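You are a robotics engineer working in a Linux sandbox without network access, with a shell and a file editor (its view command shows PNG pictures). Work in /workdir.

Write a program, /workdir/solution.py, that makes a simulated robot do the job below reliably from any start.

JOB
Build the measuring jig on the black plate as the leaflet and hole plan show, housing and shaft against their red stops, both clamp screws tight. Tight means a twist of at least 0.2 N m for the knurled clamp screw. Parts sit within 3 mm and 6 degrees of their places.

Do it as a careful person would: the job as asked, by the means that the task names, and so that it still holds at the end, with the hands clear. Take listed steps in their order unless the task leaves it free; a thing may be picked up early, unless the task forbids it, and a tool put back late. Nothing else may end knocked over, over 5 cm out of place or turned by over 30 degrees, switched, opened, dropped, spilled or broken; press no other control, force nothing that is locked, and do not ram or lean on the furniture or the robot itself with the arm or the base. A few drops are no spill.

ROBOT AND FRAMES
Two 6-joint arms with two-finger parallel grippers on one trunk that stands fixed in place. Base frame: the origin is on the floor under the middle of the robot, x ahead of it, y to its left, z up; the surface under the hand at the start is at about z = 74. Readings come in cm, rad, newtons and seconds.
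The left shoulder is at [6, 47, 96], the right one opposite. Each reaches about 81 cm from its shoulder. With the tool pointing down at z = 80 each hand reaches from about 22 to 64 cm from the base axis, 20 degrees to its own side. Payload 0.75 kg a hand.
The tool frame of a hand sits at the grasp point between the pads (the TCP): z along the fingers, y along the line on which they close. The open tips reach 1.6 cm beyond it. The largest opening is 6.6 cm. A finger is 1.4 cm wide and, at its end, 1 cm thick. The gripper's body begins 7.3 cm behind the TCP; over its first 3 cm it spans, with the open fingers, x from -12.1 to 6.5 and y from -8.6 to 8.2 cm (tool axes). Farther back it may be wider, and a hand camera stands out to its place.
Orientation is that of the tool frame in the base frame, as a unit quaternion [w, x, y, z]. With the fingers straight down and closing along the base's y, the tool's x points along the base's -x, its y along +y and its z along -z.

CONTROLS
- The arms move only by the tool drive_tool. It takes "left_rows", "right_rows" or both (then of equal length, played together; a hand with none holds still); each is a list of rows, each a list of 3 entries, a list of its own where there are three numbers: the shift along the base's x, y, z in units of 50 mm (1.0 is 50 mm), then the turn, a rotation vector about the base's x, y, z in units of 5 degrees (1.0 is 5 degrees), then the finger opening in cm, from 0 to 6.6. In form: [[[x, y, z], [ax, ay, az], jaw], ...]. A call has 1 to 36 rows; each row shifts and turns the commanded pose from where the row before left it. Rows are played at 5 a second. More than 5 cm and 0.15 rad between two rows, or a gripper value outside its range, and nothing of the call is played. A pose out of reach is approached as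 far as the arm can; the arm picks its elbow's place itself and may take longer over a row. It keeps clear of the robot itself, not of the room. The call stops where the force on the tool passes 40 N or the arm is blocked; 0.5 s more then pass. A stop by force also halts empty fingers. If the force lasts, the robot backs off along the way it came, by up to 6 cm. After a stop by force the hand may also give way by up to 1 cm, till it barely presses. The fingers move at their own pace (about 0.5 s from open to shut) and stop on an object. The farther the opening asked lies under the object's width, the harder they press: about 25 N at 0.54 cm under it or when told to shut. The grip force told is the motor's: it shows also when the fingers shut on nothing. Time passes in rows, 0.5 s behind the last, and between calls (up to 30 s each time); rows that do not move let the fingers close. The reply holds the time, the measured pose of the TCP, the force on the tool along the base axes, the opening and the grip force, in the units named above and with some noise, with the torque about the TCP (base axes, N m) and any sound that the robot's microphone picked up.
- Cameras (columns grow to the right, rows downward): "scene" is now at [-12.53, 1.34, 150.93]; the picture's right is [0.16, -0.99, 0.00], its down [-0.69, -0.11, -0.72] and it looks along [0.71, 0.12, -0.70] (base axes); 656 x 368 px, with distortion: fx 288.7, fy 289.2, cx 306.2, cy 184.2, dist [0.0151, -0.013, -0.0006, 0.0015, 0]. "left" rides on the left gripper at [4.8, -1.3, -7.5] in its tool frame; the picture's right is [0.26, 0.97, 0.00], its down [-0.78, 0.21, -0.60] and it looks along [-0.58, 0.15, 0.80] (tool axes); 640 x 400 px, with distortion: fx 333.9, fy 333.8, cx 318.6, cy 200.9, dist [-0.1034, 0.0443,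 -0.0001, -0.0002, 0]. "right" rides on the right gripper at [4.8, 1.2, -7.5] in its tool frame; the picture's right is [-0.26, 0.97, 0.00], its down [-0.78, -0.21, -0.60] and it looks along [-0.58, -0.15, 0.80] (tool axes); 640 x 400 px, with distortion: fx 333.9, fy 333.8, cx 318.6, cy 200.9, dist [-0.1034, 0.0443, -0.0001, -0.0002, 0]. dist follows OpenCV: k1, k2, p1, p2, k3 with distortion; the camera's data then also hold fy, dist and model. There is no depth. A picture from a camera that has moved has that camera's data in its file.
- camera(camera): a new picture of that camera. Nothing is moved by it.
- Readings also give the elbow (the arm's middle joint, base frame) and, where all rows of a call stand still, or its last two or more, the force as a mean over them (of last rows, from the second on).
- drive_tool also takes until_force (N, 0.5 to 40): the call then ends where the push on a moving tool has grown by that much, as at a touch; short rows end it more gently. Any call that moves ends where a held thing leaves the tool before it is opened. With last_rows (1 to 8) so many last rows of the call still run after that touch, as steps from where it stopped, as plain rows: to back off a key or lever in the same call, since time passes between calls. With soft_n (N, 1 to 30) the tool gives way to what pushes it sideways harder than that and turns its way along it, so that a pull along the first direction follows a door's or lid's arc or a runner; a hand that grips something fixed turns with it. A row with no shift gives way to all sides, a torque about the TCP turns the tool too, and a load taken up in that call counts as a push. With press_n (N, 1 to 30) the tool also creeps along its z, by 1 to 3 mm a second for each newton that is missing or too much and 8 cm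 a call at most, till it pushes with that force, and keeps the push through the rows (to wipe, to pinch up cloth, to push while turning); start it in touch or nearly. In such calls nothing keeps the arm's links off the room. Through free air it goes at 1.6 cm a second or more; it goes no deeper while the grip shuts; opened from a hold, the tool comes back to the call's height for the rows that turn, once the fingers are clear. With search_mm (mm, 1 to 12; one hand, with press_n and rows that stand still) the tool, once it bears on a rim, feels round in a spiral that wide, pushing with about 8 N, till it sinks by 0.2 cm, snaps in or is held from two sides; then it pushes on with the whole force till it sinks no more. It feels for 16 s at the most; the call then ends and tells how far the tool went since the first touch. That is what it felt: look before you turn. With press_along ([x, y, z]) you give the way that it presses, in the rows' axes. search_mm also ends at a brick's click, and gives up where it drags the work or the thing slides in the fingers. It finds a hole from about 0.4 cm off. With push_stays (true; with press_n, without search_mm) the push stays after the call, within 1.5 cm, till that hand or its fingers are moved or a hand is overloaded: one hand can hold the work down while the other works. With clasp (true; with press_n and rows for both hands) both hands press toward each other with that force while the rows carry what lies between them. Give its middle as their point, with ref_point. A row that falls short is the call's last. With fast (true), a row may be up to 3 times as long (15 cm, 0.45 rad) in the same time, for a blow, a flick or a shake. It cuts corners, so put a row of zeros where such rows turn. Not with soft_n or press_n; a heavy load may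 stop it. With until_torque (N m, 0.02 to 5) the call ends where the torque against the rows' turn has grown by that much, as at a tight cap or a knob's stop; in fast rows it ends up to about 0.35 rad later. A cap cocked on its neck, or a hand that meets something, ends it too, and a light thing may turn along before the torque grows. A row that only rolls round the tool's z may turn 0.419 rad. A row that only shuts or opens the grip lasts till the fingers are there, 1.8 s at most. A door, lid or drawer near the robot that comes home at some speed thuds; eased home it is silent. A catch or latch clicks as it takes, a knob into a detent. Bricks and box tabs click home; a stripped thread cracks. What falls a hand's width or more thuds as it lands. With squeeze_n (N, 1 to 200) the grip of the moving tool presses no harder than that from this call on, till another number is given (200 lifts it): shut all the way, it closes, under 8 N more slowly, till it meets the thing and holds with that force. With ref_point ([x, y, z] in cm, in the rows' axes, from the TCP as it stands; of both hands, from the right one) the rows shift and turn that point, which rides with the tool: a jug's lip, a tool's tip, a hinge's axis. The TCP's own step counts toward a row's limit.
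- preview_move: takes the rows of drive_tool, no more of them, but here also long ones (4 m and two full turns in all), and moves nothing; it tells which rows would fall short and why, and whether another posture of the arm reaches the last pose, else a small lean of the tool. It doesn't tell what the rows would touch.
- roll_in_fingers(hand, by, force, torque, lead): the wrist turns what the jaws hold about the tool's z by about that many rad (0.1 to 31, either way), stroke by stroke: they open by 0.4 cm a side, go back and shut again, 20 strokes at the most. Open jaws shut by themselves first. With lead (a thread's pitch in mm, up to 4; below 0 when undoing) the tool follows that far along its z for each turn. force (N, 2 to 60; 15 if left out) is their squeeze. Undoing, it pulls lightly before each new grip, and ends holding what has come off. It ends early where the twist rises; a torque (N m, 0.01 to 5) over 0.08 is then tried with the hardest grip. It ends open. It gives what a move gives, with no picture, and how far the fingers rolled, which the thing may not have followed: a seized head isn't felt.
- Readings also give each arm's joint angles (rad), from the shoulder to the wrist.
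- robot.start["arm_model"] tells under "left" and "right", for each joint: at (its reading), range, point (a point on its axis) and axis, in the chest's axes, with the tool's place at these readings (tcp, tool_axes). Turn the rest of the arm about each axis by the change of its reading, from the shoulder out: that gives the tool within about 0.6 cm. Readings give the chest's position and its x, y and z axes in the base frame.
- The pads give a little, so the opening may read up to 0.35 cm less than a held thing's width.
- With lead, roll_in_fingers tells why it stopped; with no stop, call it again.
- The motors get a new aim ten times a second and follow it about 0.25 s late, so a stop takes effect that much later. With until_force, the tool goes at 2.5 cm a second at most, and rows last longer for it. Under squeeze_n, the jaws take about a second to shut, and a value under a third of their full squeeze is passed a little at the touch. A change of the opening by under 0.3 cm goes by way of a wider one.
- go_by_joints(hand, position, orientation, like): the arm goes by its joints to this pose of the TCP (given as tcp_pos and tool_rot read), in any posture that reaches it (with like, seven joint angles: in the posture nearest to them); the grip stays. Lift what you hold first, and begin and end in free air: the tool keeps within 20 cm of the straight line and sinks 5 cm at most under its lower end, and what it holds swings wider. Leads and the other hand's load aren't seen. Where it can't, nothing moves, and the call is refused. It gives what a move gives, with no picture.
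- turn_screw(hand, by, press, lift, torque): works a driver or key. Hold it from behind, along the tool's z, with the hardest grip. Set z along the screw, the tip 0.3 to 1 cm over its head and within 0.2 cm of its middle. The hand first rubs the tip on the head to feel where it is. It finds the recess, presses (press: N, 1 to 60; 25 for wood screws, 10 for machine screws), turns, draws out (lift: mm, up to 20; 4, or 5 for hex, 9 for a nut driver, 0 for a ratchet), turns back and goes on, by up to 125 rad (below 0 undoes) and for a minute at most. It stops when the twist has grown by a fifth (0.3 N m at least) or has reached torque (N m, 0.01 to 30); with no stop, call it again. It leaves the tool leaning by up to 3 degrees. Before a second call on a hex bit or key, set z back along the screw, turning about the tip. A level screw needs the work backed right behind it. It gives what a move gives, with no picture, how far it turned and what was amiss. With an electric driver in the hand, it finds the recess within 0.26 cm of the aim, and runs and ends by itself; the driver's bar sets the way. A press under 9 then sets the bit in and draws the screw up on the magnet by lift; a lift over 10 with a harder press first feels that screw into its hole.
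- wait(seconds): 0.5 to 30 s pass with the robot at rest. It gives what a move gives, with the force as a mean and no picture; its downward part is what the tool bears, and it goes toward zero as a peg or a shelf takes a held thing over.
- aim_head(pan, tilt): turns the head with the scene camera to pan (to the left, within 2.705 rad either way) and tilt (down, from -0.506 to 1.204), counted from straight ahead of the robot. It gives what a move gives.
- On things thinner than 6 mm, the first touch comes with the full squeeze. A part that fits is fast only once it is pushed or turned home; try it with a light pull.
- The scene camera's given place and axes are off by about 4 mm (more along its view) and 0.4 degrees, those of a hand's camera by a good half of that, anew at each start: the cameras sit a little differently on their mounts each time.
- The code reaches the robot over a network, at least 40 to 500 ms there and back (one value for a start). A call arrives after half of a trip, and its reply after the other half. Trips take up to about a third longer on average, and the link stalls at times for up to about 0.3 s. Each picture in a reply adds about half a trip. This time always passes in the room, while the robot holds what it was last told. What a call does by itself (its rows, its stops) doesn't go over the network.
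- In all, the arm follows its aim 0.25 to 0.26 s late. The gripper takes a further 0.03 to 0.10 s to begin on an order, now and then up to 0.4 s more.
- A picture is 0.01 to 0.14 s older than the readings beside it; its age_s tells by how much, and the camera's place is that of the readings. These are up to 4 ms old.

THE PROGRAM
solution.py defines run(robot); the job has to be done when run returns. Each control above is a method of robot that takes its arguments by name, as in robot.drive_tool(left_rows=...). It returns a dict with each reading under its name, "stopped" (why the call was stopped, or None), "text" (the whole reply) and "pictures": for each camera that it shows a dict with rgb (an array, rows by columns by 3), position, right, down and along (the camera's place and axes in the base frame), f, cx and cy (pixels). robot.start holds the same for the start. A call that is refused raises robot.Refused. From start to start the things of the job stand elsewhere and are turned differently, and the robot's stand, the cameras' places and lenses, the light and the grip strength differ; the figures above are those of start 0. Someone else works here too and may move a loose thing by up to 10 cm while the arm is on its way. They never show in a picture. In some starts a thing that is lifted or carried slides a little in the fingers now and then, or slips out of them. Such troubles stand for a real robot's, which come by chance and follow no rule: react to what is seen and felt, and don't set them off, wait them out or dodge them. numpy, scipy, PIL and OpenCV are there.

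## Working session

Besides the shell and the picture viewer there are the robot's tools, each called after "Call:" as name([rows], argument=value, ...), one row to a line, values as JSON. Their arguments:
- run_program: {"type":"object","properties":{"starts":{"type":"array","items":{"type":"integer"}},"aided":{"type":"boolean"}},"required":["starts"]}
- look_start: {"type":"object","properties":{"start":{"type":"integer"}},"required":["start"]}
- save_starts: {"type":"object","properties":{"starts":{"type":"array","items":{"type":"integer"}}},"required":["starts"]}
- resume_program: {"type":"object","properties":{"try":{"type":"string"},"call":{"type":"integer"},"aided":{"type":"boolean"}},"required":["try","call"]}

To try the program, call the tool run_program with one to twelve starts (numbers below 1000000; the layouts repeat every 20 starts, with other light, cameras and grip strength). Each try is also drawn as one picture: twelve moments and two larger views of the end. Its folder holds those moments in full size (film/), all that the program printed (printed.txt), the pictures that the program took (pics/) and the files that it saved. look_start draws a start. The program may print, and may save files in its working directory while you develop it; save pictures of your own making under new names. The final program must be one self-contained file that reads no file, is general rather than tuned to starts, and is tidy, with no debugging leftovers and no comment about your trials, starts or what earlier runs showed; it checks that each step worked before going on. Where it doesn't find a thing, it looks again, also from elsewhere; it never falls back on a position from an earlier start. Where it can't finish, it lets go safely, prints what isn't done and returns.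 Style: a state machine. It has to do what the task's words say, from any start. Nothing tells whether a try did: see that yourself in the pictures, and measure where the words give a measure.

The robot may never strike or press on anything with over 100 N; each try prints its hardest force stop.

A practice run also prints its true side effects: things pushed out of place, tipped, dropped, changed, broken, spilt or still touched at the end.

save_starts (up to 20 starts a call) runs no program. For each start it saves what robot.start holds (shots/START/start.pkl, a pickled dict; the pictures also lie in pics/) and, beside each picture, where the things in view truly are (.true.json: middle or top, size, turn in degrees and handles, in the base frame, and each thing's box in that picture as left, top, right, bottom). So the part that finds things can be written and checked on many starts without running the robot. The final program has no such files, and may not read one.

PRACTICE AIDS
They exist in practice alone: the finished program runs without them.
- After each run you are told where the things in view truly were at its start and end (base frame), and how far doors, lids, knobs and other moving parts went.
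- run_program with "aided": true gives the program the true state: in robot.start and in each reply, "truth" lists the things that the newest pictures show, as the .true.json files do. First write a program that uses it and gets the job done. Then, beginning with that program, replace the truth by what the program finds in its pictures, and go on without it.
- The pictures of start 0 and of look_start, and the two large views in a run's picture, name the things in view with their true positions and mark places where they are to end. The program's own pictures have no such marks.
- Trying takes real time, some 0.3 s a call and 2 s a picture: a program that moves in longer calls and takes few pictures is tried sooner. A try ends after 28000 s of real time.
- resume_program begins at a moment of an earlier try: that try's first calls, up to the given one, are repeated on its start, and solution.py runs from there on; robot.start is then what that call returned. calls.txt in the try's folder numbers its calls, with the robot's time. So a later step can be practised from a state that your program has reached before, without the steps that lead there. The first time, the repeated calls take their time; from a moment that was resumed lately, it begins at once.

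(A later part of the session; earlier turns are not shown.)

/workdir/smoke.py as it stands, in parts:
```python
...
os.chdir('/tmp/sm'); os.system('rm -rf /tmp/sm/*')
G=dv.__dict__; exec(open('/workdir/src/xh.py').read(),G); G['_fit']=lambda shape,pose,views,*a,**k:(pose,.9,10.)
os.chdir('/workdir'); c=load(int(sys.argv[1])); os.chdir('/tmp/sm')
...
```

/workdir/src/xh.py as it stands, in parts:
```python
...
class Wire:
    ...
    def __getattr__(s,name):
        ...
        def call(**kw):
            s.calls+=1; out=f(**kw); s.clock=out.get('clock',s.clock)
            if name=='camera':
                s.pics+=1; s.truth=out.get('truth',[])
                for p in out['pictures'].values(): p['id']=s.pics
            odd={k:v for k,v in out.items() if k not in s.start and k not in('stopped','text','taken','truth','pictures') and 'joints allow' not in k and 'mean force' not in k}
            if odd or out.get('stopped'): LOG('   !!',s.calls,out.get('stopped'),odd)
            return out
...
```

```bash
cd /workdir && cat src/s55_plan.py
```

```text
# ---------------------------------------------------------------------------------------------
# Planning: which arm takes a thing how, and where it is set down on the way if need be
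# ---------------------------------------------------------------------------------------------

STEEPEST_LEAN, STEEPEST_JAWS = 62 * DEG, 35 * DEG
STOPOVER_COST, UNCHECKED_COST = 5.0, 1.0
JOINT_ROOM = np.array([0.07, 0.015, 0.07, 0.07, 0.07, 0.07])

Move = collections.namedtuple('Move', 'cost thing arm tool hold width seat stance')
Sweep = collections.namedtuple('Sweep', 'cost thing arm start end')


def backed_off(tools, distance):
    """Poses on the way in and out: midway between straight up and back along the fingers."""
    return moved(tools, distance * unit(UP - tools[..., :3, Z]))


def wrists(arm, tools):
    """Where the wrist is for these poses, counted from the shoulder."""
    return place(tools) - HAND * tools[:, :3, Z] - place(arm.foot(arm.base, arm.errors))


def strain(arm, tools):
    """How awkward these poses are for the arm; infinite where it cannot take them and rise from them."""
    costs, wrist = np.full(len(tools), np.inf), wrists(arm, tools)
    index = np.nonzero((length(wrist) < 59.5) & (length(wrist + 9.5 * UP) < 59.9) & (length(wrist[:, :2]) > 14)
                       & (-tools[:, Z, Z] > np.cos(STEEPEST_LEAN)) & (np.abs(tools[:, Z, Y]) < np.sin(STEEPEST_JAWS)))[0]
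    joints = arm.joints_for(tools[index])
    _, _, bend, roll, pitch, spin = joints.T
    costs[index] = np.where(within_limits(joints, JOINT_ROOM), 0, np.inf) + (
        (np.arccos(np.clip(-tools[index, Z, Z], -1, 1)) / 0.7) ** 2 + 8 * tools[index, Z, Y] ** 2 + 0.3 * roll ** 2
        + 1.5 * ramp(-bend, -0.85, -0.4) + ramp(-pitch, -0.65, -0.3) + ramp(pitch, 1.85, 2.05) + ramp(np.abs(spin), 2.6, 2.9))
    return costs


def bodies_of(things):
    return [(PLATE, UPRIGHT)] + [(thing.shape, thing.pose) for thing in things]


def distance_to(bodies, points):
    return np.min([shape.distance(apply(inverse(pose), points)) for shape, pose in bodies] + [np.full(len(points), np.inf)], 0)


class Planner:
    """Plans for one thing among the others, which are those of the cell unless they are given."""

    def __init__(self, cell, thing, others=None):
        self.cell, self.thing, self.kind = cell, thing, thing.kind
        self.others = [other for other in (cell.things if others is None else others) if other is not thing]
        self.obstacles = bodies_of(self.others) + cell.walls(None)[:-2]
        self.open_holes = PLAIN_HOLES[heights(bodies_of(self.others), PLAIN_HOLES[:, :2]) < 0.1]

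    def crowding(self, pose, tools, openings):
        """How tight it is for the hand at these poses, and on its ways in and out, with the thing in that pose."""
        around = [body for body in self.obstacles if distance_to([body], place(pose)[None])[0] < 28]
        room = np.full(len(tools), 0.4)
        for opening in np.unique(openings):
            points, needs = hand_points(opening)
            for way, itself in [(tools, 0), (backed_off(tools, 1.5), 1), (backed_off(tools, 3.2), 1),
                                (backed_off(tools, 5), 1), (moved(tools, 2 * UP), 0), (moved(tools, 4.5 * UP), 0)]:
                index = np.nonzero((openings == opening) & (room > 0))[0]
                if len(index):
                    room[index] = np.minimum(room[index], clearance(
                        way[index], points, needs, around + [(self.kind.shape, pose)] * itself, enough=0.4))
        return np.where(room > 0, 1.5 * (1 - room / 0.4) ** 2, np.inf)

    def blindness(self, arm, pose, tools):
        """A cost for seeing few of the plate's rings from just above these poses."""
        if not len(tools) or length(PLAIN_HOLES[:, :2] - place(pose)[:2]).min() > 3:
            return 0.0
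        return 1.2 * np.exp(-self.cell.sights(arm, moved(tools, 3 * UP), self.open_holes, 2.0)[0].sum(1) / 4)

    def tools(self, pose, holds):
        """The tool's poses for each hold and each of the thing's stances in this pose."""
        return self.kind.levelled(pose) @ self.kind.stances @ holds[:, None]

    def costs(self, pose, exact=True, holds=None, widths=None):
        """For each arm and hold: the least cost of having the thing in this pose, and the tool's pose then."""
        holds, widths = (self.kind.holds, self.kind.widths) if holds is None else (holds, widths)
        tools = self.tools(pose, holds)
        flat = tools.reshape(-1, 4, 4)
        costs = np.array([strain(arm, flat) for arm in self.cell.arms])
        if exact:
            index = np.nonzero(np.isfinite(costs).any(0))[0]
            costs[:, index] += self.crowding(pose, flat[index], np.repeat(widths + JAW_ROOM, tools.shape[1])[index])
            for arm, own in zip(self.cell.arms, costs):
                own[np.isfinite(own)] += self.blindness(arm, pose, flat[np.isfinite(own)])
        else:
            costs += UNCHECKED_COST
        costs = costs.reshape((-1,) + tools.shape[:2]) + self.kind.stance_costs
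        return costs.min(2), tools[np.arange(len(holds)), costs.argmin(2)]

    def stance(self, arm, hold, width, seat):
        """The pose in which this arm can best put the thing into the seat with this hold, or None."""
        costs, tools = (values[self.cell.arms.index(arm), 0] for values in self.costs(seat.pose, True, hold[None], np.array([width])))
        return tools @ inverse(hold) if np.isfinite(costs) else None

    def grasp_cost(self, pose):
        """About the least cost of taking the thing from this pose."""
        kind = self.kind
        for some in np.split(np.argsort((self.costs(pose, False)[0] + kind.hold_costs).min(0)), [6, 30]):
            cost = (self.costs(pose, True, kind.holds[some], kind.widths[some])[0] + kind.hold_costs[some]).min(initial=np.inf)
            if np.isfinite(cost):
                break
        return cost

    def seat_costs(self, seat, exact):
        loose = [(other.shape, other.pose) for other in self.others if other.seat is None and other.kind.loose]
        blocked = exact and distance_to(loose, apply(seat.pose, self.kind.shape.skin)).min() < 0.5
        return self.costs(seat.pose, exact)[0] + (np.inf if blocked else 0.0)

    def free_spots(self, count):
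        """Places on the mat with room for the thing: some between the arms, some near it."""
        spots = self.cell.open_mat(1.0)
        spots = spots[within(self.cell.seen_mat, spots, 5.5) & ((spots[:, X] < 0) | (np.abs(spots[:, Y]) > 30))]
        room = np.minimum(distance_to(self.obstacles, spots), self.kind.shape.radius + 4)
        spots, room = spots[room > 4.5], room[room > 4.5]
        reaches = np.array([length(spots - place(arm.base @ arm.shoulder)) for arm in self.cell.arms])
        prices = np.array([reaches.max(0), length(spots - self.thing.middle()) + 2 * np.abs(reaches.min(0) - 46)]) - 1.5 * room
        chosen = []
        for k in range(min(count, len(spots))):
            chosen.append(spots[prices[k % 2].argmin()])
            prices += 100 * (length(spots - chosen[-1]) < 7)
        return np.reshape(chosen, (-1, 3)) * [1, 1, 0] + TABLE * UP

    def on_mat(self, lies):
        """Seats at free places on the mat, with the thing lying in one of these ways."""
        shape, seats = self.kind.shape, []
        for spot, lie in itertools.product(self.free_spots(6), lies):
            lying = pose_from(lie[:3, :3], np.zeros(3)) @ shift(*-shape.centre)
            for pose in shift(*spot) @ ROUND[::2] @ shift(z=-apply(lying, shape.corners)[:, Z].min()) @ lying:
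                skin = apply(pose, shape.skin[::4])
                if distance_to(self.obstacles, skin).min() > 1.2 and within(self.cell.seen_mat, skin, 1.0).all():
                    seats.append(Seat(self.kind, pose, 'the mat'))
        return seats

    def stopovers(self):
        """Seats in which the thing can wait: in spare holes of the plate, or lying on the mat."""
        kind, seats = self.kind, []
        if kind.spigot and kind is not SCREWS:
            taken = bodies_of(self.others)[1:] + [(seat.kind.shape, seat.pose) for seat in FULL_JIG]
            seats += [in_hole(kind, name, yaw) for name, hole in HOLES.items() for yaw in range(0, 1 if kind.round else 180, 30)
                      if distance_to(taken, hole + np.arange(0.5, 5)[:, None] * UP).min() > 1.55]
        seats += self.on_mat([lie for lie in kind.lies if abs(lie[Z, Z]) < 0.5] if kind.spigot else kind.lies[:1])
        return [seat for seat in seats if length(seat.miss(self.thing.pose) * np.repeat([1, 5], 3)) > 1.5]

    def way_out(self, arm, width, seats):
        """For a thing in the hand: the easiest of these seats that it can be put in, and its pose there."""
        hold, own = inverse(arm.grip), self.cell.arms.index(arm)
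        costs = [self.costs(seat.pose, False, hold[None], np.array([width]))[0][own, 0] for seat in seats]
        for k in np.argsort(costs)[:np.isfinite(costs).sum()]:
            stance = self.stance(arm, hold, width, seats[k])
            if stance is not None:
                return seats[k], stance

    def first_move(self, goal, direct=True):
        """The first move on the best route to the goal, or None. Unless the route is to be direct, the
        thing will wait at its first stopover, and it does not matter what is in the way of the goal now."""
        kind = self.kind
        start, tools = self.costs(self.thing.pose)
        start = start + kind.hold_costs
        seats, table, exact = [goal], [self.seat_costs(goal, direct)], {0}
        if not np.isfinite(start).any() or not np.isfinite(table[0]).any():
            return None
        if not direct or (start + table[0]).min() > STOPOVER_COST + 2:
            seats += self.stopovers()
            table += [self.seat_costs(seat, False) for seat in seats[1:]]
        table = np.array(table)
        while len(exact) < 40:
            onward = [np.r_[0, np.full(len(seats) - 1, np.inf)]]
            for _ in range(3):
                carried = (table + onward[-1][:, None, None]).min(0)
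                onward.append(np.r_[0, STOPOVER_COST + (table[1:] + kind.hold_costs + carried).min((1, 2), initial=np.inf)])
            totals = start + table + onward.pop()[:, None, None]
            totals[0] += 0 if direct else np.inf
            first, arm, hold = np.unravel_index(totals.argmin(), totals.shape)
            if not np.isfinite(totals.min()):
                return None
            route = [first]
            while route[-1] != 0:
                route.append((table[route[-1]] + kind.hold_costs + table + onward.pop()[:, None, None]).min((1, 2)).argmin())
            if exact.issuperset(route):
                tool, arm, hold, width = tools[arm, hold], self.cell.arms[arm], kind.holds[hold], kind.widths[hold]
                return Move(totals.min(), self.thing, arm, tool, hold, width, seats[first], self.stance(arm, hold, width, seats[first]))
            for k in set(route) - exact:
                table[k] = self.seat_costs(seats[k], True)
            exact.update(route)

    def arc(self):
        """The arm, the hold and the angles for the best clockwise stroke round the head of a standing screw."""
        angles, holds, arcs = -np.arange(0, 360, 7.5) * DEG, [hold for hold, _, _ in grips(0, 1.5, 2.6, 0, [0], STEEP, slice(1))], []
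        pose = shift(*HOLES[self.thing.seat.name]) @ shift(z=SCREW_SEATED)
        for arm, hold in itertools.product(self.cell.arms, holds):
            tools = pose @ turn(Z, angles) @ hold
            costs = strain(arm, tools)
            good = np.isfinite(costs)
            costs[good] += self.crowding(pose, tools[good], np.full(good.sum(), 2.6 + JAW_ROOM))
            joints = arm.joints_for(tools)
            for first, count in itertools.product(range(len(angles)), range(4, 22)):
                index = (first + np.arange(count)) % len(angles)
                if np.abs(np.diff(joints[index], axis=0)).max() < 0.3:
                    arcs.append((costs[index].mean() + 70 / count, arm, hold, angles[first] + angles[:count]))
        cost, *arc = min(arcs, key=lambda arc: arc[0], default=[np.inf])
        if not np.isfinite(cost):
            raise Setback('no hand can turn the screw at ' + self.thing.seat.name)
        return arc

    def outcomes(self):
        """Ways to push the lying thing by one of its ends: where, which way, how far, and its pose then."""
        pose, middle = self.thing.pose, self.thing.middle()
        spread = (apply(pose, self.kind.shape.skin) - middle) * [1, 1, 0]
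        axis = np.linalg.svd(spread - spread.mean(0), full_matrices=False)[2][0]
        half = np.abs(spread @ axis).max()
        for end, angle, share in itertools.product((-half, half), (60, 90, 120, -60, -90, -120), (0.6, 1.0, 1.4)):
            way, distance = turn(Z, angle * DEG)[:3, :3] @ axis, share * max(half, 3)
            spot, pivot = middle + 0.65 * end * axis, middle - 0.5 * end * axis
            before, after = spot - pivot, spot + distance * way - pivot
            yield spot, way, distance, (shift(*(spot + distance * way)) @ turn(Z, np.arctan2(np.cross(before, after)[Z], before @ after))
                                        @ shift(*-spot) @ pose)

    def stroke(self, arm, spot, way, distance):
        """The easiest (cost, start, end) of the shut fingers for such a push."""
        points, needs = hand_points(0.0)
        away = spot - place(arm.base @ arm.shoulder)
        angles = grid([-25, 0, 25], np.arange(0, 52, 7), [0, 45, -45, 90, -90, 160, -160]) * DEG
        tools = (turn(Z, np.arctan2(away[Y], away[X]) + angles[:, 0]) @ turn(Y, -angles[:, 1]) @ FINGERS_DOWN
                 @ turn(Z, angles[:, 2]) @ shift(*-PAD) @ shift(z=-0.8))
        floor = max(apply(self.thing.pose, self.kind.shape.corners)[:, Z].min(), TABLE)
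        starts = moved(tools, spot * [1, 1, 0] + (floor + 0.25 - apply(tools, FINGER_POINTS)[..., Z].min(1))[:, None] * UP)
        for _ in range(16):
            touching = clearance(starts, points[::2], 0.4, [(self.kind.shape, self.thing.pose)], 2 * TABLE) < 0
            starts[touching] = moved(starts[touching], -0.35 * way)
        ends = moved(starts, (distance + 0.5) * way)
        costs = strain(arm, starts) + strain(arm, ends)
        for tools in (starts, moved(starts, distance / 2 * way), ends, moved(starts, 3 * UP), moved(ends, 3 * UP)):
            index = np.nonzero(np.isfinite(costs))[0]
            costs[index] += np.where(clearance(tools[index], points, needs, self.obstacles) > 0, 0, np.inf)
        return costs.min(), starts[costs.argmin()], ends[costs.argmin()]

    def sweep(self):
        """A push with the fingertips that brings a thing that cannot be taken nearer to that, or None."""
        def stretch(pose):
            tools = self.tools(pose, self.kind.holds).reshape(-1, 4, 4)
            tools = tools[(tools[:, Z, Z] < -0.75) & (np.abs(tools[:, Z, Y]) < 0.3)]
            return min(length(wrists(arm, tools)).min(initial=99) for arm in self.cell.arms)

        raised = shift(z=0.4)
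        outcomes = [outcome for outcome in self.outcomes()
                    if distance_to(self.obstacles, apply(raised @ outcome[3], self.kind.shape.skin)).min() > 0.3]
        sweeps = []
        for spot, way, distance, after in sorted(outcomes, key=lambda outcome: stretch(outcome[3])):
            for arm in self.cell.arms:
                cost, start, end = self.stroke(arm, spot, way, distance)
                if np.isfinite(cost):
                    cost = 0.3 * cost + min(self.grasp_cost(after), 10) + 0.5 * stretch(after) + RANDOM.uniform(0, self.thing.mishaps)
                    sweeps.append(Sweep(cost, self.thing, arm, start, end))
            if len(sweeps) >= 6:
                break
        return min(sweeps, key=lambda sweep: sweep.cost, default=None)
```

```bash
cd /workdir && cat src/s50_cell.py
```

```text
# ---------------------------------------------------------------------------------------------
# The robot among the things: safe ways and good places to look from
# ---------------------------------------------------------------------------------------------

TABLE_HEIGHT = 74.0
SKY = 9.0
PARKED = np.array([0.0, -0.15, 2.1, 0.0, 1.19, 0.0])


def headings():
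    """Orientations of the tool to look with, for an arm that reaches out along x."""
    angles = np.vstack([grid([0], [0], np.arange(0, 360, 40)),
                        grid([0, -50, 50, -100, 100], [22, 42], np.arange(0, 360, 40))]) * DEG
    return turn(Z, angles[:, 0]) @ turn(Y, -angles[:, 1]) @ FINGERS_DOWN @ turn(Z, angles[:, 2] + angles[:, 0])


HEADINGS = headings()


def within_limits(joints, margin=0.0):
    return ((joints >= JOINT_LOW + margin) & (joints <= JOINT_HIGH - margin)).all(-1)


def joint_path(arm, stations):
    """Readings from one station to the next, a row apart; slower toward the end."""
    path = []
    for start, end in zip(stations[:-1], stations[1:]):
        probe = arm.tool(np.linspace(start, end, 6))
        steps = gap(probe[:-1], probe[1:])
        count = max(length(steps[:, :3]).sum() / 3.8, length(steps[:, 3:]).sum() / 0.125, np.abs(end - start).max() / 0.15)
        path += list(np.linspace(start, end, int(count) + 2)[1:])
    before = path[-2] if len(path) > 1 else stations[0]
    return np.array(path[:-1] + [0.3 * before + 0.7 * path[-1], path[-1]])


class Cell:
    """Only one arm is out at a time; the other is parked over its own side of the table."""

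    def __init__(self, robot):
        self.robot = robot
        self.arms = [Arm(robot, side) for side in ('left', 'right')]
        for arm in self.arms:
            arm.base = shift(z=TABLE - TABLE_HEIGHT)
        self.calibration, self.working = None, None
        self.sheets, self.things, self.views = [], [], []
        self.mat, self.seen_mat, self.lost = None, PLATE.corners[:, :2], None

    def bodies(self, but=None):
        return bodies_of(thing for thing in self.things if thing is not but)

    def walls(self, arm):
        """What stands higher than the work."""
        base = self.arms[0].base
        bodies = [(SHEET, pose) for pose in self.sheets] + [(DECK, base)] + [(TURRET, base @ one.shoulder) for one in self.arms]
        return bodies + [(PARKED_ARM, base @ one.shoulder) for one in self.arms if one is not arm]

    def outline(self, arm):
        """Points of the hand and of what it holds, and the room that they need."""
        points, needs = hand_points(arm.opening)
        if arm.held is None:
            return points, needs
        skin = apply(arm.grip, arm.held.shape.skin[::3])
        return np.vstack([points, skin]), np.r_[needs, np.full(len(skin), 0.1)]

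    def rise(self, arm):
        """Lift the hand above the work: straight up, or else from the shoulder."""
        missing = SKY - apply(arm.tool(), self.outline(arm)[0])[:, Z].min()
        if missing > 1.0:
            path = arm.line(shift(z=missing) @ arm.tool(), 1.5)
            if not within_limits(path, -0.08).all():
                path = np.linspace(arm.joints, arm.joints - [0, missing / 40, 0, 0, 0, 0], len(path) + 1)[1:]
            arm.follow(path, learn=False)

    def travel(self, arm, goal):
        """Go to these readings through the free air above the work."""
        if self.working not in (None, arm):
            self.park(self.working)
        self.working = arm
        self.rise(arm)
        if not arm.aim_known:
            arm.find_aim()
        points, needs = self.outline(arm)
        ends = np.array([arm.joints, goal])
        raised, folded = ends - [0, 0.17, 0, 0, 0, 0], ends.copy()
        folded[:, 1:3] = PARKED[1:3] - [0.1, 0.2]
        ways = []
        for vias in ([], raised[:1], raised[1:], raised, folded[:1], folded[1:], folded):
            path = joint_path(arm, [ends[0], *vias, goal])
            room = clearance(arm.tool(np.vstack([ends[0], path])), points, needs + 1.5, self.walls(arm), SKY - 2.5)
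            ways.append((min(room.min() - min(room[0], room[-1], 0) + 0.4, 0), -len(ways), path))
            if ways[-1][0] == 0:
                break
        shortfall, _, path = max(ways, key=lambda way: way[:2])
        if shortfall < -1.2:
            raise Setback('no free way for the %s arm' % arm.side)
        arm.insist(arm.follow(path))

    def park(self, arm):
        self.working = arm
        arm.trim = np.zeros(6)
        self.travel(arm, PARKED)
        self.working = None

    def draw_back(self):
        """From the start poses: fold each arm toward its own shoulder first, then swing it out."""
        for arm in self.arms:
            arm.find_aim()
            arm.follow(joint_path(arm, [arm.joints, np.r_[arm.joints[0], PARKED[1:]] - [0, 0.05, 0.1, 0, 0, 0]]), learn=False)
        for arm in self.arms:
            self.park(arm)

    def head_view(self, base):
        picture = self.robot.camera(camera='scene')['pictures']['scene']
        return View(picture, base @ camera_pose(picture))

    def find_work(self):
        """Find the plate, the sheets and the mat with the head camera, make the plate the world, and
        calibrate both arms on it."""
        for pan, tilt in ((0, 0.8), (0.3, 0.72), (-0.3, 0.72), (0, 0.6), (0, 0.95)):
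            self.robot.aim_head(pan=pan, tilt=tilt)
            view = self.head_view(np.eye(4))
            plate = find_plate(view, TABLE_HEIGHT)
            sheets = [] if plate is None else find_sheets(view, plate)
            if len(sheets) == 2:
                break
        else:
            raise Setback('the plate and its sheets do not show')
        self.calibration, self.views = Calibration(self.arms, inverse(plate)), []
        for arm in self.arms:
            self.sheets = [arm.base @ sheet for sheet in sheets]
            self.calibrate(arm)
        view.pose = arm.base @ view.pose
        self.sheets, self.mat = [arm.base @ sheet for sheet in sheets], mat_outline(bare_mat([view]), self.seen_mat)

    def viewpoints(self, arm, targets, distance, margin=0.0):
        """Readings from which the hand's camera looks down at one of the targets from about that far."""
        away = targets - place(arm.foot(arm.base, arm.errors))
        tools = (turn(Z, np.arctan2(away[:, Y], away[:, X]))[:, None] @ HEADINGS).reshape(-1, 4, 4)
        cameras = tools @ arm.lens()
        along = cameras[:, :3, Z]
        tools[:, :3, 3] = np.repeat(targets, len(HEADINGS), 0) - distance * along - place(cameras)
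        points, needs = (values[::4] for values in hand_points(FULL_OPENING))
        lowest = tools[:, Z, 3] + (tools[:, Z, :3] @ points.T).min(1)
        tools[:, :3, 3] += along * (np.maximum(SKY + margin - lowest, 0) / np.minimum(along[:, Z], -0.1))[:, None]
        joints = arm.joints_for(tools)
        good = within_limits(joints, 0.1) & (along[:, Z] < -0.55)
        good[good] = clearance(tools[good], points, needs + 2 + margin, self.walls(arm), TABLE - 5) > 0
        return joints[good]

    def sights(self, arm, tools, spots, opening=FULL_OPENING):
        """For each pose of the tool and each spot: how well the spot shows, and the direction to it."""
        local = apply(inverse(tools), spots)
        camera = Camera(self.robot.start['pictures'][arm.side], arm.lens())
        seen = camera.inside(camera.pixels(local), 25)
        seen[seen] = ~hidden(finger_bodies(np.eye(4), opening), place(camera.pose), local[seen], 0.3)
        sight = spots - place(tools @ camera.pose)[:, None]
        return seen * np.minimum((22 / length(sight)) ** 2, 1.5) * ramp(-unit(sight)[..., Z], 0.35, 0.65), unit(sight)

    def look_from(self, arm, joints):
        self.travel(arm, joints)
        arm.set_jaw(FULL_OPENING, 1 if arm.opening > FULL_OPENING - 0.3 else 4)
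        return HandView(arm)

    def sight_plate(self, view):
        """Add the view to the calibration if it shows the plate's rings."""
        settled = self.calibration.count(view.arm) >= 3
        guess = view.pose if settled else guess_from_lattice(view)
        found = None if guess is None else pose_from_rings(view, guess, PLAIN_HOLES, (1.0, 0.05), 8)
        if found is not None:
            self.calibration.add(view.arm, *found[:2])
            for one in self.views + [view]:
                one.update()

    def calibrate(self, arm, wanted=5):
        """Look at the plate from postures that differ as much as they can."""
        taken = []
        while self.calibration.count(arm) < wanted:
            if len(taken) == 3 * wanted:
                raise Setback('the %s camera does not find the holes of the plate' % arm.side)
            rough = self.calibration.count(arm) < 2
            joints = self.viewpoints(arm, grid([-2, 2], [-4, 0, 4], [0]), 25 if rough else 20, 6 if rough else 1)
            quality = self.sights(arm, arm.tool(joints), PLAIN_HOLES)[0].sum(1)
            merit = np.minimum(quality / quality.max(), 1.0 if rough else 0.65) * 6 - 0.25 * length(joints - arm.joints)
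            if taken:
                merit += np.minimum(length((joints[:, None] - taken) * [2, 2, 2, 1.5, 1.5, 0.7]).min(1), 2.0)
            taken.append(joints[merit.argmax()])
            view = self.look_from(arm, taken[-1])
            self.sight_plate(view)
            self.views.append(view)

    def plan_views(self, spots, count, interest=1.0, seen=1.0, arms=None, distance=27.0):
        """The (arm, readings) that add most to what the views so far, where `seen`, show of these spots."""
        targets = spots[np.unique((spots / 10).round(), axis=0, return_index=True)[1]] if len(spots) > 20 else spots.mean(0)[None]
        targets = targets + RANDOM.normal(size=targets.shape) * [1, 1, 0]
        choices = [(arm, self.viewpoints(arm, targets, distance)) for arm in arms or self.arms]
        choices = [(arm, joints[::len(joints) // 500 + 1]) for arm, joints in choices if len(joints)]
        if not choices:
            raise Setback('there is no place to look from')
        weights, ways = map(np.concatenate, zip(*[self.sights(arm, arm.tool(joints), spots) for arm, joints in choices]))
        choices = [(arm, one) for arm, joints in choices for one in joints]
        ease = np.array([(1.0 if self.working in (None, arm) else 0.8) / (1 + 0.03 * np.abs(one[3:] - PARKED[3:]).sum())
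                         for arm, one in choices])
        known = np.tile(0.08 * np.eye(3), (len(spots), 1, 1))

        def learn(weight, way):
            known[:] += weight[:, None, None] * (np.eye(3) - way[:, :, None] * way[:, None, :])

        for view in self.views:
            weight, way = self.sights(view.arm, view.tool[None], spots)
            learn(weight[0] * seen, way[0])
        chosen = []
        for _ in range(count):
            doubt = np.linalg.inv(known)
            gains = np.log1p(weights * (np.trace(doubt, 0, 1, 2) - np.einsum('csi,sij,csj->cs', ways, doubt, ways, optimize=True)))
            best = ((gains * interest).sum(1) * ease).argmax()
            learn(weights[best], ways[best])
            chosen.append(choices[best])
        return sorted(chosen, key=lambda choice: (choice[0] is not self.working, choice[0].side, abs(choice[1][0])))

    def open_mat(self, step):
        """Points over the mat, a little beyond its seen edges, that lie before the sheets and in reach."""
        spots = grid(np.arange(-40, 50, step), np.arange(-80, 80, step), [TABLE + 1])
        good = within(self.mat, spots, -1)
        good &= np.min([length(spots - place(arm.base @ arm.shoulder)) for arm in self.arms], 0) < 78
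        for sheet in self.sheets:
            local = apply(inverse(sheet), spots)
            good &= (local[:, X] < -1) | ((np.abs(local[:, Y]) > 22) & (local[:, X] < 4))
        return spots[good]

    def glance(self, spots):
        """How much each spot calls for a closer look, judged by the head camera."""
        if self.working:
            self.park(self.working)
        view = self.head_view(self.arms[0].base)
        clues = Clues(view, self.mat, self.walls(None), 1.0)
        for shape, pose in self.bodies():
            clues.explain(shape, pose, 'grey')
        around = (spots[:, None] + grid(*[np.linspace(-2, 2, 9)] * 2, [0])).reshape(-1, 3)
        weight, bare = clues.weigh(around, 'mat')[0], seen_as(view, table_cover(view))(around)
        clear = weight * (hidden(self.bodies(), place(view.pose), around, 1.0) == 0) > 0
        strange = ((bare < 0.5) * clear).reshape(len(spots), -1).sum(1)
        return 0.02 + 0.25 * (1 - clear.reshape(len(spots), -1).mean(1)) + np.interp(strange, [0, 4, 50, 81], [0, 1, 1, 0.3])

    def forget(self, thing):
        """The thing has to be found anew; most likely it is near where it was."""
        self.things.remove(thing)
        self.lost = thing

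    def lacking(self, kinds):
        return [kind for kind in kinds if sum(thing.kind is kind for thing in self.things) < kind.count]

    def search(self, kinds, near=None, rounds=6):
        """Look until all things of these kinds are known: first around a place, if one is given, then
        everywhere, and again from other sides where something shows that isn't recognised."""
        doubts = []
        for attempt in range(rounds):
            spots, centre, reach = self.open_mat(3.5), np.zeros(2), np.array([45.0, 75.0])
            if near is not None and attempt < 2:
                spots, centre, reach = spots[length(spots[:, :2] - near[:2]) < 13], near[:2], 18.0
                interest, count = 1 / (1 + (length(spots[:, :2] - centre) / 7) ** 2), 2
            else:
                interest, count = self.glance(spots), 3 if self.things else 10
            doubtful = np.any([length(spots[:, :2] - doubt) < 3 for doubt in doubts[:3]] + [np.zeros(len(spots), bool)], 0)
            plan = self.plan_views(spots, count, interest + 2 * doubtful, 1 - 0.8 * doubtful, distance=24 if doubts else 27)
            self.views += [self.look_from(arm, joints) for arm, joints in plan]
            if not self.things:
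                bare = bare_mat(self.views)
                self.sheets = [settle_sheet(sheet, bare) for sheet in self.sheets]
            self.seen_mat = mat_outline(bare_mat(self.views), self.seen_mat)
            clues = [Clues(view, self.seen_mat, self.walls(view.arm)) for view in self.views]
            found, doubts = find_things(clues, self.things, centre, reach)
            self.things += found
            LOG('search', attempt, len(self.views), [kind.name for kind in self.lacking(kinds)], np.array(doubts[:4]).round().tolist())
            if not self.lacking(kinds):
                return
        raise Setback('not found: ' + ', '.join(kind.name for kind in self.lacking(kinds)))
```

```bash
cd /workdir && grep -vE "^\s+(edge|along)" runs/015_start17/log.txt | sed -n '/fetch.*housing/,$p' | cut -c1-260 | head -120
```

```text
[fetch] call 209 pic 43 sim 389 real 615 cpu 49 housing [-12.05 -27.53  -0.66] > the rests left cost 2.0 lean 34d w3.5
   locate ['0.88', '0.93', '0.93'] [-0.18  0.46 -0.02  0.17 -0.09 -0.08] [-11.86 -25.92  -2.06]
   locate ['0.88', '0.92', '0.92'] [-0.03 -0.02  0.11  0.01  0.    0.03] [-11.86 -25.92  -2.05]
   locate ['0.89', '0.92', '0.92'] [ 0.02 -0.02  0.04  0.02  0.   -0.01] [-11.86 -25.92  -2.05]
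   grip [-0.58  0.   -0.06 -0.    0.05  0.  ] 3.54 3.5
    truth [-12.  -27.5  -0.6] yaw -63.0 tilt 0 est-true [-0.72  0.11 -0.49]
[put] call 223 pic 46 sim 414 real 649 cpu 50 lean 34d
   trim 8 [-0.15  0.02  0.11 -0.03 -0.09 -0.  ]
   in hand 0.94 0.94 24.2 [ 0.11  0.1  -0.33 -0.78  0.22  0.39] 3.54
   trim 8 [ 0.03 -0.13 -0.11 -0.01 -0.01 -0.01]
   in hand 0.92 0.92 24.2 [ 0.01 -0.02 -0.   -0.1  -0.04  0.09] 3.54
   laid -0.09 [-1.65 -2.91 -0.89 -0.15  0.11 -0.28]
   trim 13 [-0.16 -0.14  0.04  0.08  0.01  0.  ]
   confirm 0.84 40.5 [ 1.3   0.27  0.04  0.07  0.12 -0.35]
    truth [2.2 3.  3.4] yaw -90.0 tilt 0 est-true [0.25 0.3  0.05]
[choose] call 239 pic 49 sim 436 real 688 cpu 50 
[fetch] call 239 pic 49 sim 436 real 692 cpu 55 strap [  4.11 -29.6   -1.54] > the mat right cost 5.8 lean 0c w1.8
   locate ['0.95', '0.95', '0.95'] [ 0.   -0.08 -0.77 -0.17 -0.16 -0.37] [  4.11 -29.61  -2.12]
   locate ['0.96', '0.88', '0.97', '0.97'] [-0.04  0.02 -0.22 -0.   -0.04  0.  ] [  4.11 -29.61  -2.14]
   locate ['0.96', '0.97', '0.97'] [-0.04  0.03  0.03  0.   -0.03  0.02] [  4.1  -29.6   -2.14]
   grip [ 2.18 -0.    0.76  0.    0.19  0.  ] 1.7 1.8
    truth [  4.1 -29.6  -1.5] yaw 82.0 tilt 0 est-true [ 0.03 -0.02 -1.4 ]
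[put] call 251 pic 52 sim 461 real 721 cpu 56 lean 0c
   no rings 29
   in hand 0.95 0.95 15.4 [ 0.19  0.83 -0.17  0.47 -0.06 -0.32] 1.7
   laid -0.15 [ 0.75  2.24 -1.54 -0.06 -0.07 -0.13]
   no rings 30
   locate ['0.96', '1.00', '1.00'] [-0.22 -0.7   0.33  0.07  0.19 -0.17] [-14.95  -9.84  -2.11]
    truth [-15.   -9.8  -1.5] yaw -30.0 tilt 0 est-true [ 0.51 -0.37 -1.06]
[choose] call 265 pic 54 sim 483 real 754 cpu 56 
[fetch] call 265 pic 54 sim 483 real 757 cpu 59 strap [-14.95  -9.84  -1.61] > D4 left cost 0.5 lean 0c w1.8
   locate ['0.94', '0.97', '0.97'] [ 0.06  0.22 -0.61  0.04 -0.02 -0.05] [-14.94  -9.82  -2.17]
   locate ['0.93', '0.80', '0.93', '0.92'] [ 0.   -0.17 -0.48 -1.17 -0.22 -0.17] [-14.94  -9.83  -2.21]
   locate ['0.93', '0.92', '0.92'] [ 0.72  0.38 -0.9   2.   -2.32 -0.03] [-14.87  -9.79  -2.3 ]
   grip [ 0.33  0.    1.46 -0.   -0.7   0.  ] 1.69 1.8
    truth [-15.   -9.8  -1.5] yaw -30.0 tilt 0 est-true [ 1.07 -0.02 -3.05]
[put] call 279 pic 57 sim 510 real 790 cpu 60 lean 0c
   trim 15 [ 0.21 -0.11 -0.   -0.04  0.05 -0.03]
   in hand 0.84 0.84 15.7 [ 0.2  -0.1  -0.17 -0.17 -0.01  0.64] 1.69
   pressed -0.20 [-0.74 -0.39 -2.04  1.32  1.41 -0.07]
   trim 17 [ 0.24  0.04 -0.13  0.03  0.03  0.01]
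   confirm 0.97 19.6 [ 0.91 -0.48  0.05  0.09 -0.01 -0.8 ]
    truth [-2.9  2.9  3.7] yaw 179.0 tilt 0 est-true [-0.09  0.51  0.05]
[choose] call 293 pic 59 sim 534 real 833 cpu 60 
[fetch] call 293 pic 59 sim 534 real 835 cpu 62 clamp screw [  1.21 -21.47  -1.03] > D4 left cost 2.5 lean 43c w2.6
   locate ['0.75'] [ 1.2  -0.69 -0.51  0.57  0.9   1.06] [  0.04 -20.95  -0.89]
   locate ['0.78', '0.18'] [ 0.33  0.02 -0.21 -0.08 -0.11 -0.22] [  0.07 -20.95  -0.91]
   locate ['0.82'] [ 0.09  0.01  0.07  0.02  0.09 -0.12] [  0.08 -20.95  -0.91]
   grip [ 0.78 -0.   -0.31 -0.    0.71  0.  ] 2.46 2.6
    
[put] call 307 pic 62 sim 559 real 869 cpu 62 lean 39d
   trim 16 [ 0.12 -0.34  0.21 -0.02  0.07  0.01]
   in hand 0.79 0.79 8.7 [-0.26 -0.33  0.05 -0.06  0.42 -0.06] 2.46
   !! 325 stopped in row 2 (left hand): the force on the tool passed its limit at 40 N (the readings are from after the stop); the commanded pose is now the measured one {'stops so far': '1, the hardest at 40 N', 'stopped in row 2 (left hand)': 'the force on t
SETBACK the left arm was stopped: stopped in row 2 (left hand): the force on the tool passed its limit at 40 N (the readings are from after the stop); the commanded pose is now the measured one
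    
[recover] call 325 pic 63 sim 587 real 930 cpu 63 
   !! 326 None {'stops so far': '1, the hardest at 40 N'}
   !! 327 None {'stops so far': '1, the hardest at 40 N'}
   !! 328 None {'stops so far': '1, the hardest at 40 N'}
   !! 329 None {'stops so far': '1, the hardest at 40 N'}
   no rings 28
   in hand 0.77 0.77 8.9 [ 0.17 -0.04  0.44 -0.01  0.26  0.01] 2.47
   !! 331 None {'stops so far': '1, the hardest at 40 N'}
   !! 332 None {'stops so far': '1, the hardest at 40 N'}
   !! 333 None {'stops so far': '1, the hardest at 40 N'}
   !! 334 None {'stops so far': '1, the hardest at 40 N'}
   !! 335 None {'stops so far': '1, the hardest at 40 N'}
   laid 0.01 [-0.14 -2.36  0.05 -0.17  0.2  -0.19]
   !! 336 None {'stops so far': '1, the hardest at 40 N'}
   !! 337 None {'stops so far': '1, the hardest at 40 N'}
   !! 338 None {'stops so far': '1, the hardest at 40 N'}
   no rings 21
   locate ['0.81'] [ 0.84  0.22 -0.89 -0.32  0.01  1.79] [-13.67  -9.57  -0.93]
[choose] call 339 pic 65 sim 610 real 967 cpu 64 
[fetch] call 339 pic 65 sim 610 real 968 cpu 66 clamp screw [  7.6  -29.99  -1.12] > D4 right cost 3.6 lean 42c w2.6
   !! 340 None {'stops so far': '1, the hardest at 40 N'}
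   !! 341 None {'stops so far': '1, the hardest at 40 N'}
   !! 342 None {'stops so far': '1, the hardest at 40 N'}
   !! 343 None {'stops so far': '1, the hardest at 40 N'}
   !! 344 None {'stops so far': '1, the hardest at 40 N'}
   locate ['0.83'] [ 0.53  1.14 -0.78 -0.16 -0.   -0.4 ] [  7.15 -31.19  -0.98]
   !! 346 None {'stops so far': '1, the hardest at 40 N'}
   locate ['0.86', '0.19'] [ 0.37  0.79 -0.33  0.11 -0.04  0.02] [  7.18 -31.11  -1.02]
   !! 348 None {'stops so far': '1, the hardest at 40 N'}
   !! 349 None {'stops so far': '1, the hardest at 40 N'}
   !! 350 None {'stops so far': '1, the hardest at 40 N'}
   locate ['0.87'] [-0.02 -0.01  0.2  -0.07  0.02 -0.03] [  7.18 -31.11  -1.  ]
   !! 352 None {'stops so far': '1, the hardest at 40 N'}
   grip [ 2.03 -0.    0.33 -0.    0.15 -0.  ] 2.47 2.6
   !! 353 None {'stops so far': '1, the hardest at 40 N'}
   !! 354 None {'stops so far': '1, the hardest at 40 N'}
   !! 355 None {'stops so far': '1, the hardest at 40 N'}
   !! 356 None {'stops so far': '1, the hardest at 40 N'}
   !! 357 None {'stops so far': '1, the hardest at 40 N'}
   !! 358 None {'stops so far': '1, the hardest at 40 N'}
    
[put] call 358 pic 68 sim 643 real 1009 cpu 66 lean 39d
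   !! 359 None {'stops so far': '1, the hardest at 40 N'}
   !! 360 None {'stops so far': '1, the hardest at 40 N'}
   !! 361 None {'stops so far': '1, the hardest at 40 N'}
   trim 15 [-0.05  0.11  0.   -0.06 -0.03  0.02]
   in hand 0.86 0.86 9.1 [ 0.17  0.52 -0.14  0.06 -0.27  0.05] 2.47
   !! 363 None {'stops so far': '1, the hardest at 40 N'}
   !! 364 None {'stops so far': '1, the hardest at 40 N'}
   !! 365 None {'stops so far': '1, the hardest at 40 N'}
   !! 366 None {'stops so far': '1, the hardest at 40 N'}
   !! 367 None {'stops so far': '1, the hardest at 40 N'}
   !! 368 None {'stops so far': '1, the hardest at 40 N'}
   !! 369 None {'stops so far': '1, the hardest at 40 N'}
   !! 370 None {'stops so far': '1, the hardest at 40 N'}
   missed -0.18370205589059818
   !! 371 None {'stops so far': '1, the hardest at 40 N'}
   trim 13 [-0.16  0.23 -0.22  0.    0.01 -0.02]
   in hand 0.88 0.88 8.8 [-0.19 -0.03 -0.06  0.03  0.19  0.02] 2.47
   !! 373 None {'stops so far': '1, the hardest at 40 N'}
   !! 374 None {'stops so far': '1, the hardest at 40 N'}
   !! 375 None {'stops so far': '1, the hardest at 40 N'}
   !! 376 None {'stops so far': '1, the hardest at 40 N'}
   !! 377 None {'stops so far': '1, the hardest at 40 N'}
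```

```bash
cd /workdir && python3 - <<'E'
import re
s=open('src/xh.py').read()
s=s.replace("and 'mean force' not in k}","and 'mean force' not in k and 'stops so far' not in k}")
open('src/xh.py','w').write(s)
E
L=runs/015_start17/log.txt; grep -v "stops so far': '1, the hardest at 40 N'}" $L | sed -n '/call 307/,/call 325/p' | cut -c1-200; echo ......; grep -v "stops so far': '1, the hardest at 40 N'}" $L | sed -n '/call 358/,$p' | grep -v "^    edge" | cut -c1-220 | head -150
```

```text
[put] call 307 pic 62 sim 559 real 869 cpu 62 lean 39d
   trim 16 [ 0.12 -0.34  0.21 -0.02  0.07  0.01]
   in hand 0.79 0.79 8.7 [-0.26 -0.33  0.05 -0.06  0.42 -0.06] 2.46
    edge want [ -1.3    1.23 -10.42] left [ 0.   -0.17 -0.37 -0.77 -0.76 -0.26] F [-7.0, 9.3, 0.6] dq [-0.47  2.73 -3.14  0.41  2.54 -2.18] True 0.0
    edge want [ 0.   -0.17 -3.  ] left [-0.15  0.45 -0.48 -0.75 -0.71 -0.4 ] F [-6.4, 8.4, 0.3] dq [-0.43 -0.25  2.89  0.97 -1.23 -2.08] False 0.0
      along -0.12 at -0.08 -0.02 h 0.08
    edge want [-0.15  0.45 -3.  ] left [ 0.4   2.08  0.2  -0.47 -0.59 -0.57] F [0.8, -3.2, 2.0] dq [ 1.3   2.2  -1.23  4.23  5.97  4.85] False 0.008
      along -0.12 at 0.00 -0.17 h -0.24
    edge want [ 0.4   2.08 -3.  ] left [ 1.5   0.28  0.13 -1.05 -1.02 -0.57] F [-1.6, 1.5, 1.4] dq [ 0.85 -1.29  2.12  3.82 -3.88 -2.24] False 0.008
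      along -0.12 at -0.20 -0.13 h -0.55
    edge want [ 2.32 -0.59 -7.  ] left [ 0.44  0.8  -1.13 -0.73 -0.71 -0.82] F [-2.7, 1.0, 2.1] dq [-0.33  1.65  2.64  4.1  -2.52  3.8 ] False 0.0
    edge want [ 0.44  0.8  -7.  ] left [-0.39  1.21 -1.09 -0.69 -0.6  -0.65] F [0.8, -0.9, 2.1] dq [ 0.05  5.51 -3.65  1.67  5.89  3.27] False 0.0
    edge want [-0.39  1.21 -7.  ] left [ 0.5  -0.05 -0.93 -1.09 -0.92 -0.56] F [-4.4, 6.0, 1.6] dq [-0.    3.11 -2.14  1.41 -0.25 -1.81] False 0.0
    edge want [ 0.5  -0.05 -7.  ] left [ 0.33 -0.13 -1.28 -1.17 -0.99 -0.55] F [-5.0, 8.8, 1.1] dq [-0.41  2.48  0.04  1.18 -2.42 -3.34] False 0.0
    edge want [ 0.33 -0.13 -7.  ] left [-0.75  1.65 -2.33 -0.88 -0.79 -0.51] F [-0.3, 0.4, 1.7] dq [-0.    4.28  2.75  0.67  0.68 -2.35] False 0.0
    edge want [-0.75  1.65 -4.96] left [ 0.09  1.04 -2.06 -1.11 -0.87 -0.89] F [-3.2, 3.6, 1.1] dq [-0.    2.83  3.47  2.63 -3.47  1.76] False 0.0
    edge want [ 0.09  1.04 -3.22] left [-0.36  1.47 -2.   -0.95 -0.8  -0.66] F [0.6, -1.0, 2.0] dq [ 0.22  7.62 -4.21  1.65  5.55  0.4 ] False 0.0
    edge want [-0.36  1.47 -3.  ] left [ 0.03  1.21 -2.68 -0.97 -0.96 -0.71] F [1.5, -1.7, 1.9] dq [-0.55  6.22  0.41  3.48 -0.61 -2.16] False 0.0
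    edge want [ 0.03  1.21 -4.  ] left [ 0.16  0.36  1.9  -1.12 -0.86 -0.89] F [2.8, -3.8, 0.5] dq [-0.37 -0.52 -3.99  2.79  6.72  6.08] False 0.004
   !! 325 stopped in row 2 (left hand): the force on the tool passed its limit at 40 N (the readings are from after the stop); the commanded pose is now the measured one {'stops so far': '1, the harde
SETBACK the left arm was stopped: stopped in row 2 (left hand): the force on the tool passed its limit at 40 N (the readings are from after the stop); the commanded pose is now the measured one
    
[recover] call 325 pic 63 sim 587 real 930 cpu 63 
......
[put] call 358 pic 68 sim 643 real 1009 cpu 66 lean 39d
   trim 15 [-0.05  0.11  0.   -0.06 -0.03  0.02]
   in hand 0.86 0.86 9.1 [ 0.17  0.52 -0.14  0.06 -0.27  0.05] 2.47
      along -0.12 at -0.22 0.03 h 0.01
      along -0.12 at 0.04 0.05 h -0.12
      along -0.12 at -0.06 -0.02 h -0.18
      along -0.03 at 0.25 0.12 h -0.18
      along 0.06 at 0.21 0.10 h -0.19
      along 0.15 at 0.43 0.24 h -0.18
   missed -0.18370205589059818
   trim 13 [-0.16  0.23 -0.22  0.    0.01 -0.02]
   in hand 0.88 0.88 8.8 [-0.19 -0.03 -0.06  0.03  0.19  0.02] 2.47
      along -0.22 at -0.23 0.02 h -0.06
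      along -0.22 at 0.13 -0.04 h -0.09
      along -0.13 at -0.09 -0.06 h -0.48
   pressed -0.19 [ 1.55  0.49 -1.88 -0.81  0.3   0.02]
   trim 16 [ 0.24 -0.18 -0.07  0.04  0.04  0.  ]
   confirm 0.83 10.8 [ 0.04 -0.04 -1.34  0.16  0.16 -0.  ]
    
[choose] call 391 pic 71 sim 693 real 1112 cpu 67 
[tighten] call 391 pic 71 sim 693 real 1112 cpu 67 
  arc left [-292.5 -442.5] 0.0 -1.2246467991473532e-16
   trim 4 [-0.07 -0.04 -0.1  -0.01 -0.    0.02]
   screw 0.88 [-3.    3.01  4.78] turned 0.00 expected 4.82
   stroke 0 2.49 2.49 twist -0.03 [0.11, 0.21, 0.03] [5.6, -7.3, -2.4] [-0.9   0.3   0.46 -0.06  0.05  0.31] [ 0.3   5.   -3.36  1.65 -1.46  4.96] []
   stroke 1 2.48 2.48 twist -0.00 [0.15, -0.07, 0.0] [4.2, -5.3, -2.9] [-0.92  0.13  0.64  0.19 -0.01 -0.16] [ 2.34  3.55 -0.09 -2.83 -5.66  0.95] []
   stroke 2 2.46 2.46 twist -0.05 [0.1, -0.1, 0.05] [2.3, -2.6, -3.2] [-1.01  1.31  0.7   0.5   0.15  0.33] [  1.44   2.68   1.63  -4.71 -12.41   9.61] []
   trim 3 [-0.17 -0.24 -0.05 -0.02  0.02 -0.01]
   screw 0.86 [-3.    3.02  4.6 ] turned 1.25 expected 4.62
   stroke 3 2.47 2.47 twist -0.02 [0.25, 0.24, 0.02] [4.9, -4.5, 0.0] [-1.11  0.38  0.77  0.32  0.01  0.14] [ 2.84  3.41  0.62 -4.37 -8.26  7.52] []
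   stroke 4 2.48 2.48 twist -0.05 [0.24, 0.09, 0.05] [6.6, -8.9, -0.4] [-1.03 -0.33  0.8   0.07  0.24  0.3 ] [ 1.04  2.05  3.23  2.58 -9.16  5.  ] []
   stroke 5 2.46 2.46 twist -0.07 [0.18, 0.19, 0.07] [4.6, -4.4, 0.3] [-1.1   0.47  1.56  0.39  0.41  0.48] [  0.73   1.46   7.16   0.6  -18.53   8.85] []
   trim 4 [ 0.32  0.25 -0.32 -0.02 -0.    0.04]
   screw 0.87 [-3.    3.02  4.45] turned 2.50 expected 4.45
   stroke 6 2.47 2.47 twist -0.03 [0.11, -0.17, 0.03] [5.3, -5.3, -0.4] [-0.84  0.32  0.11  0.38  0.09  0.17] [ 2.33  0.58  3.16 -3.92 -9.71  7.3 ] []
   stroke 7 2.46 2.46 twist -0.00 [0.14, -0.1, 0.0] [6.6, -5.6, 0.2] [-0.93  0.32  1.03  0.38  0.09  0.17] [  2.48   2.37   3.5   -3.96 -11.83   7.53] []
   stroke 8 2.47 2.47 twist -0.07 [0.06, -0.16, 0.07] [2.7, -2.4, -2.2] [-1.2   1.22  1.38  0.46  0.02  0.16] [  2.43   5.3   -0.47  -6.18 -10.93   8.48] []
   trim 3 [-0.08 -0.06  0.57  0.02  0.03 -0.04]
   screw 0.89 [-3.    3.01  4.3 ] turned 3.75 expected 4.29
   stroke 9 2.47 2.47 twist -0.09 [-0.16, 0.15, 0.09] [5.3, -6.6, -6.4] [-1.1   0.8  -0.58  0.39  0.3   0.11] [  0.94  -0.64   2.7   -1.07 -10.63   3.41] []
   stroke 10 2.48 2.48 twist -0.08 [0.12, -0.27, 0.08] [6.3, -7.5, -5.6] [-0.99  0.3   0.1   0.4   0.3  -0.05] [  1.53  -0.73   5.52  -1.14 -13.41   1.33] []
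   stroke 11 2.43 2.43 twist -0.07 [0.01, -0.31, 0.07] [2.9, -3.7, -2.1] [-0.95  0.64  0.84  0.56  0.3  -0.03] [  1.84  -0.13   7.24  -3.41 -17.82   3.02] []
   trim 3 [-0.02 -0.26 -0.08 -0.02 -0.01  0.  ]
   screw 0.90 [-3.    3.01  4.15] turned 5.00 expected 4.20
   stroke 12 2.48 2.48 twist -0.03 [0.27, -0.14, 0.03] [6.5, -7.3, 0.0] [-0.82 -0.15  0.91  0.45  0.36  0.22] [  1.81  -1.61  10.25  -0.94 -18.84   6.2 ] []
   stroke 13 2.45 2.45 twist -0.41 [-0.09, -0.07, 0.41] [2.8, -3.1, -0.5] [-1.18  0.67  0.73  0.26  0.66  1.59] [ -1.73  -0.2    6.96   6.28 -17.99  22.96] []
   trim 4 [ 0.38  0.46 -0.33 -0.02  0.02  0.02]
   screw 0.87 [-2.99  3.02  4.09] turned 5.83 expected 4.20
   stroke 14 2.48 2.44 twist -0.35 [0.01, -0.13, 0.35] [4.9, -4.3, -5.0] [-0.55  0.76  0.07  0.65  0.61  1.46] [ -0.45  -5.1   13.23   0.14 -23.76  25.14] []
   trim 4 [-0.09  0.09  0.06 -0.01  0.03 -0.01]
   screw 0.85 [-2.99  3.01  4.11] turned 6.25 expected 4.20
[choose] call 494 pic 78 sim 961 real 1555 cpu 72 
END 494 78 961.4 1554.6747508049011 71.565828182
```

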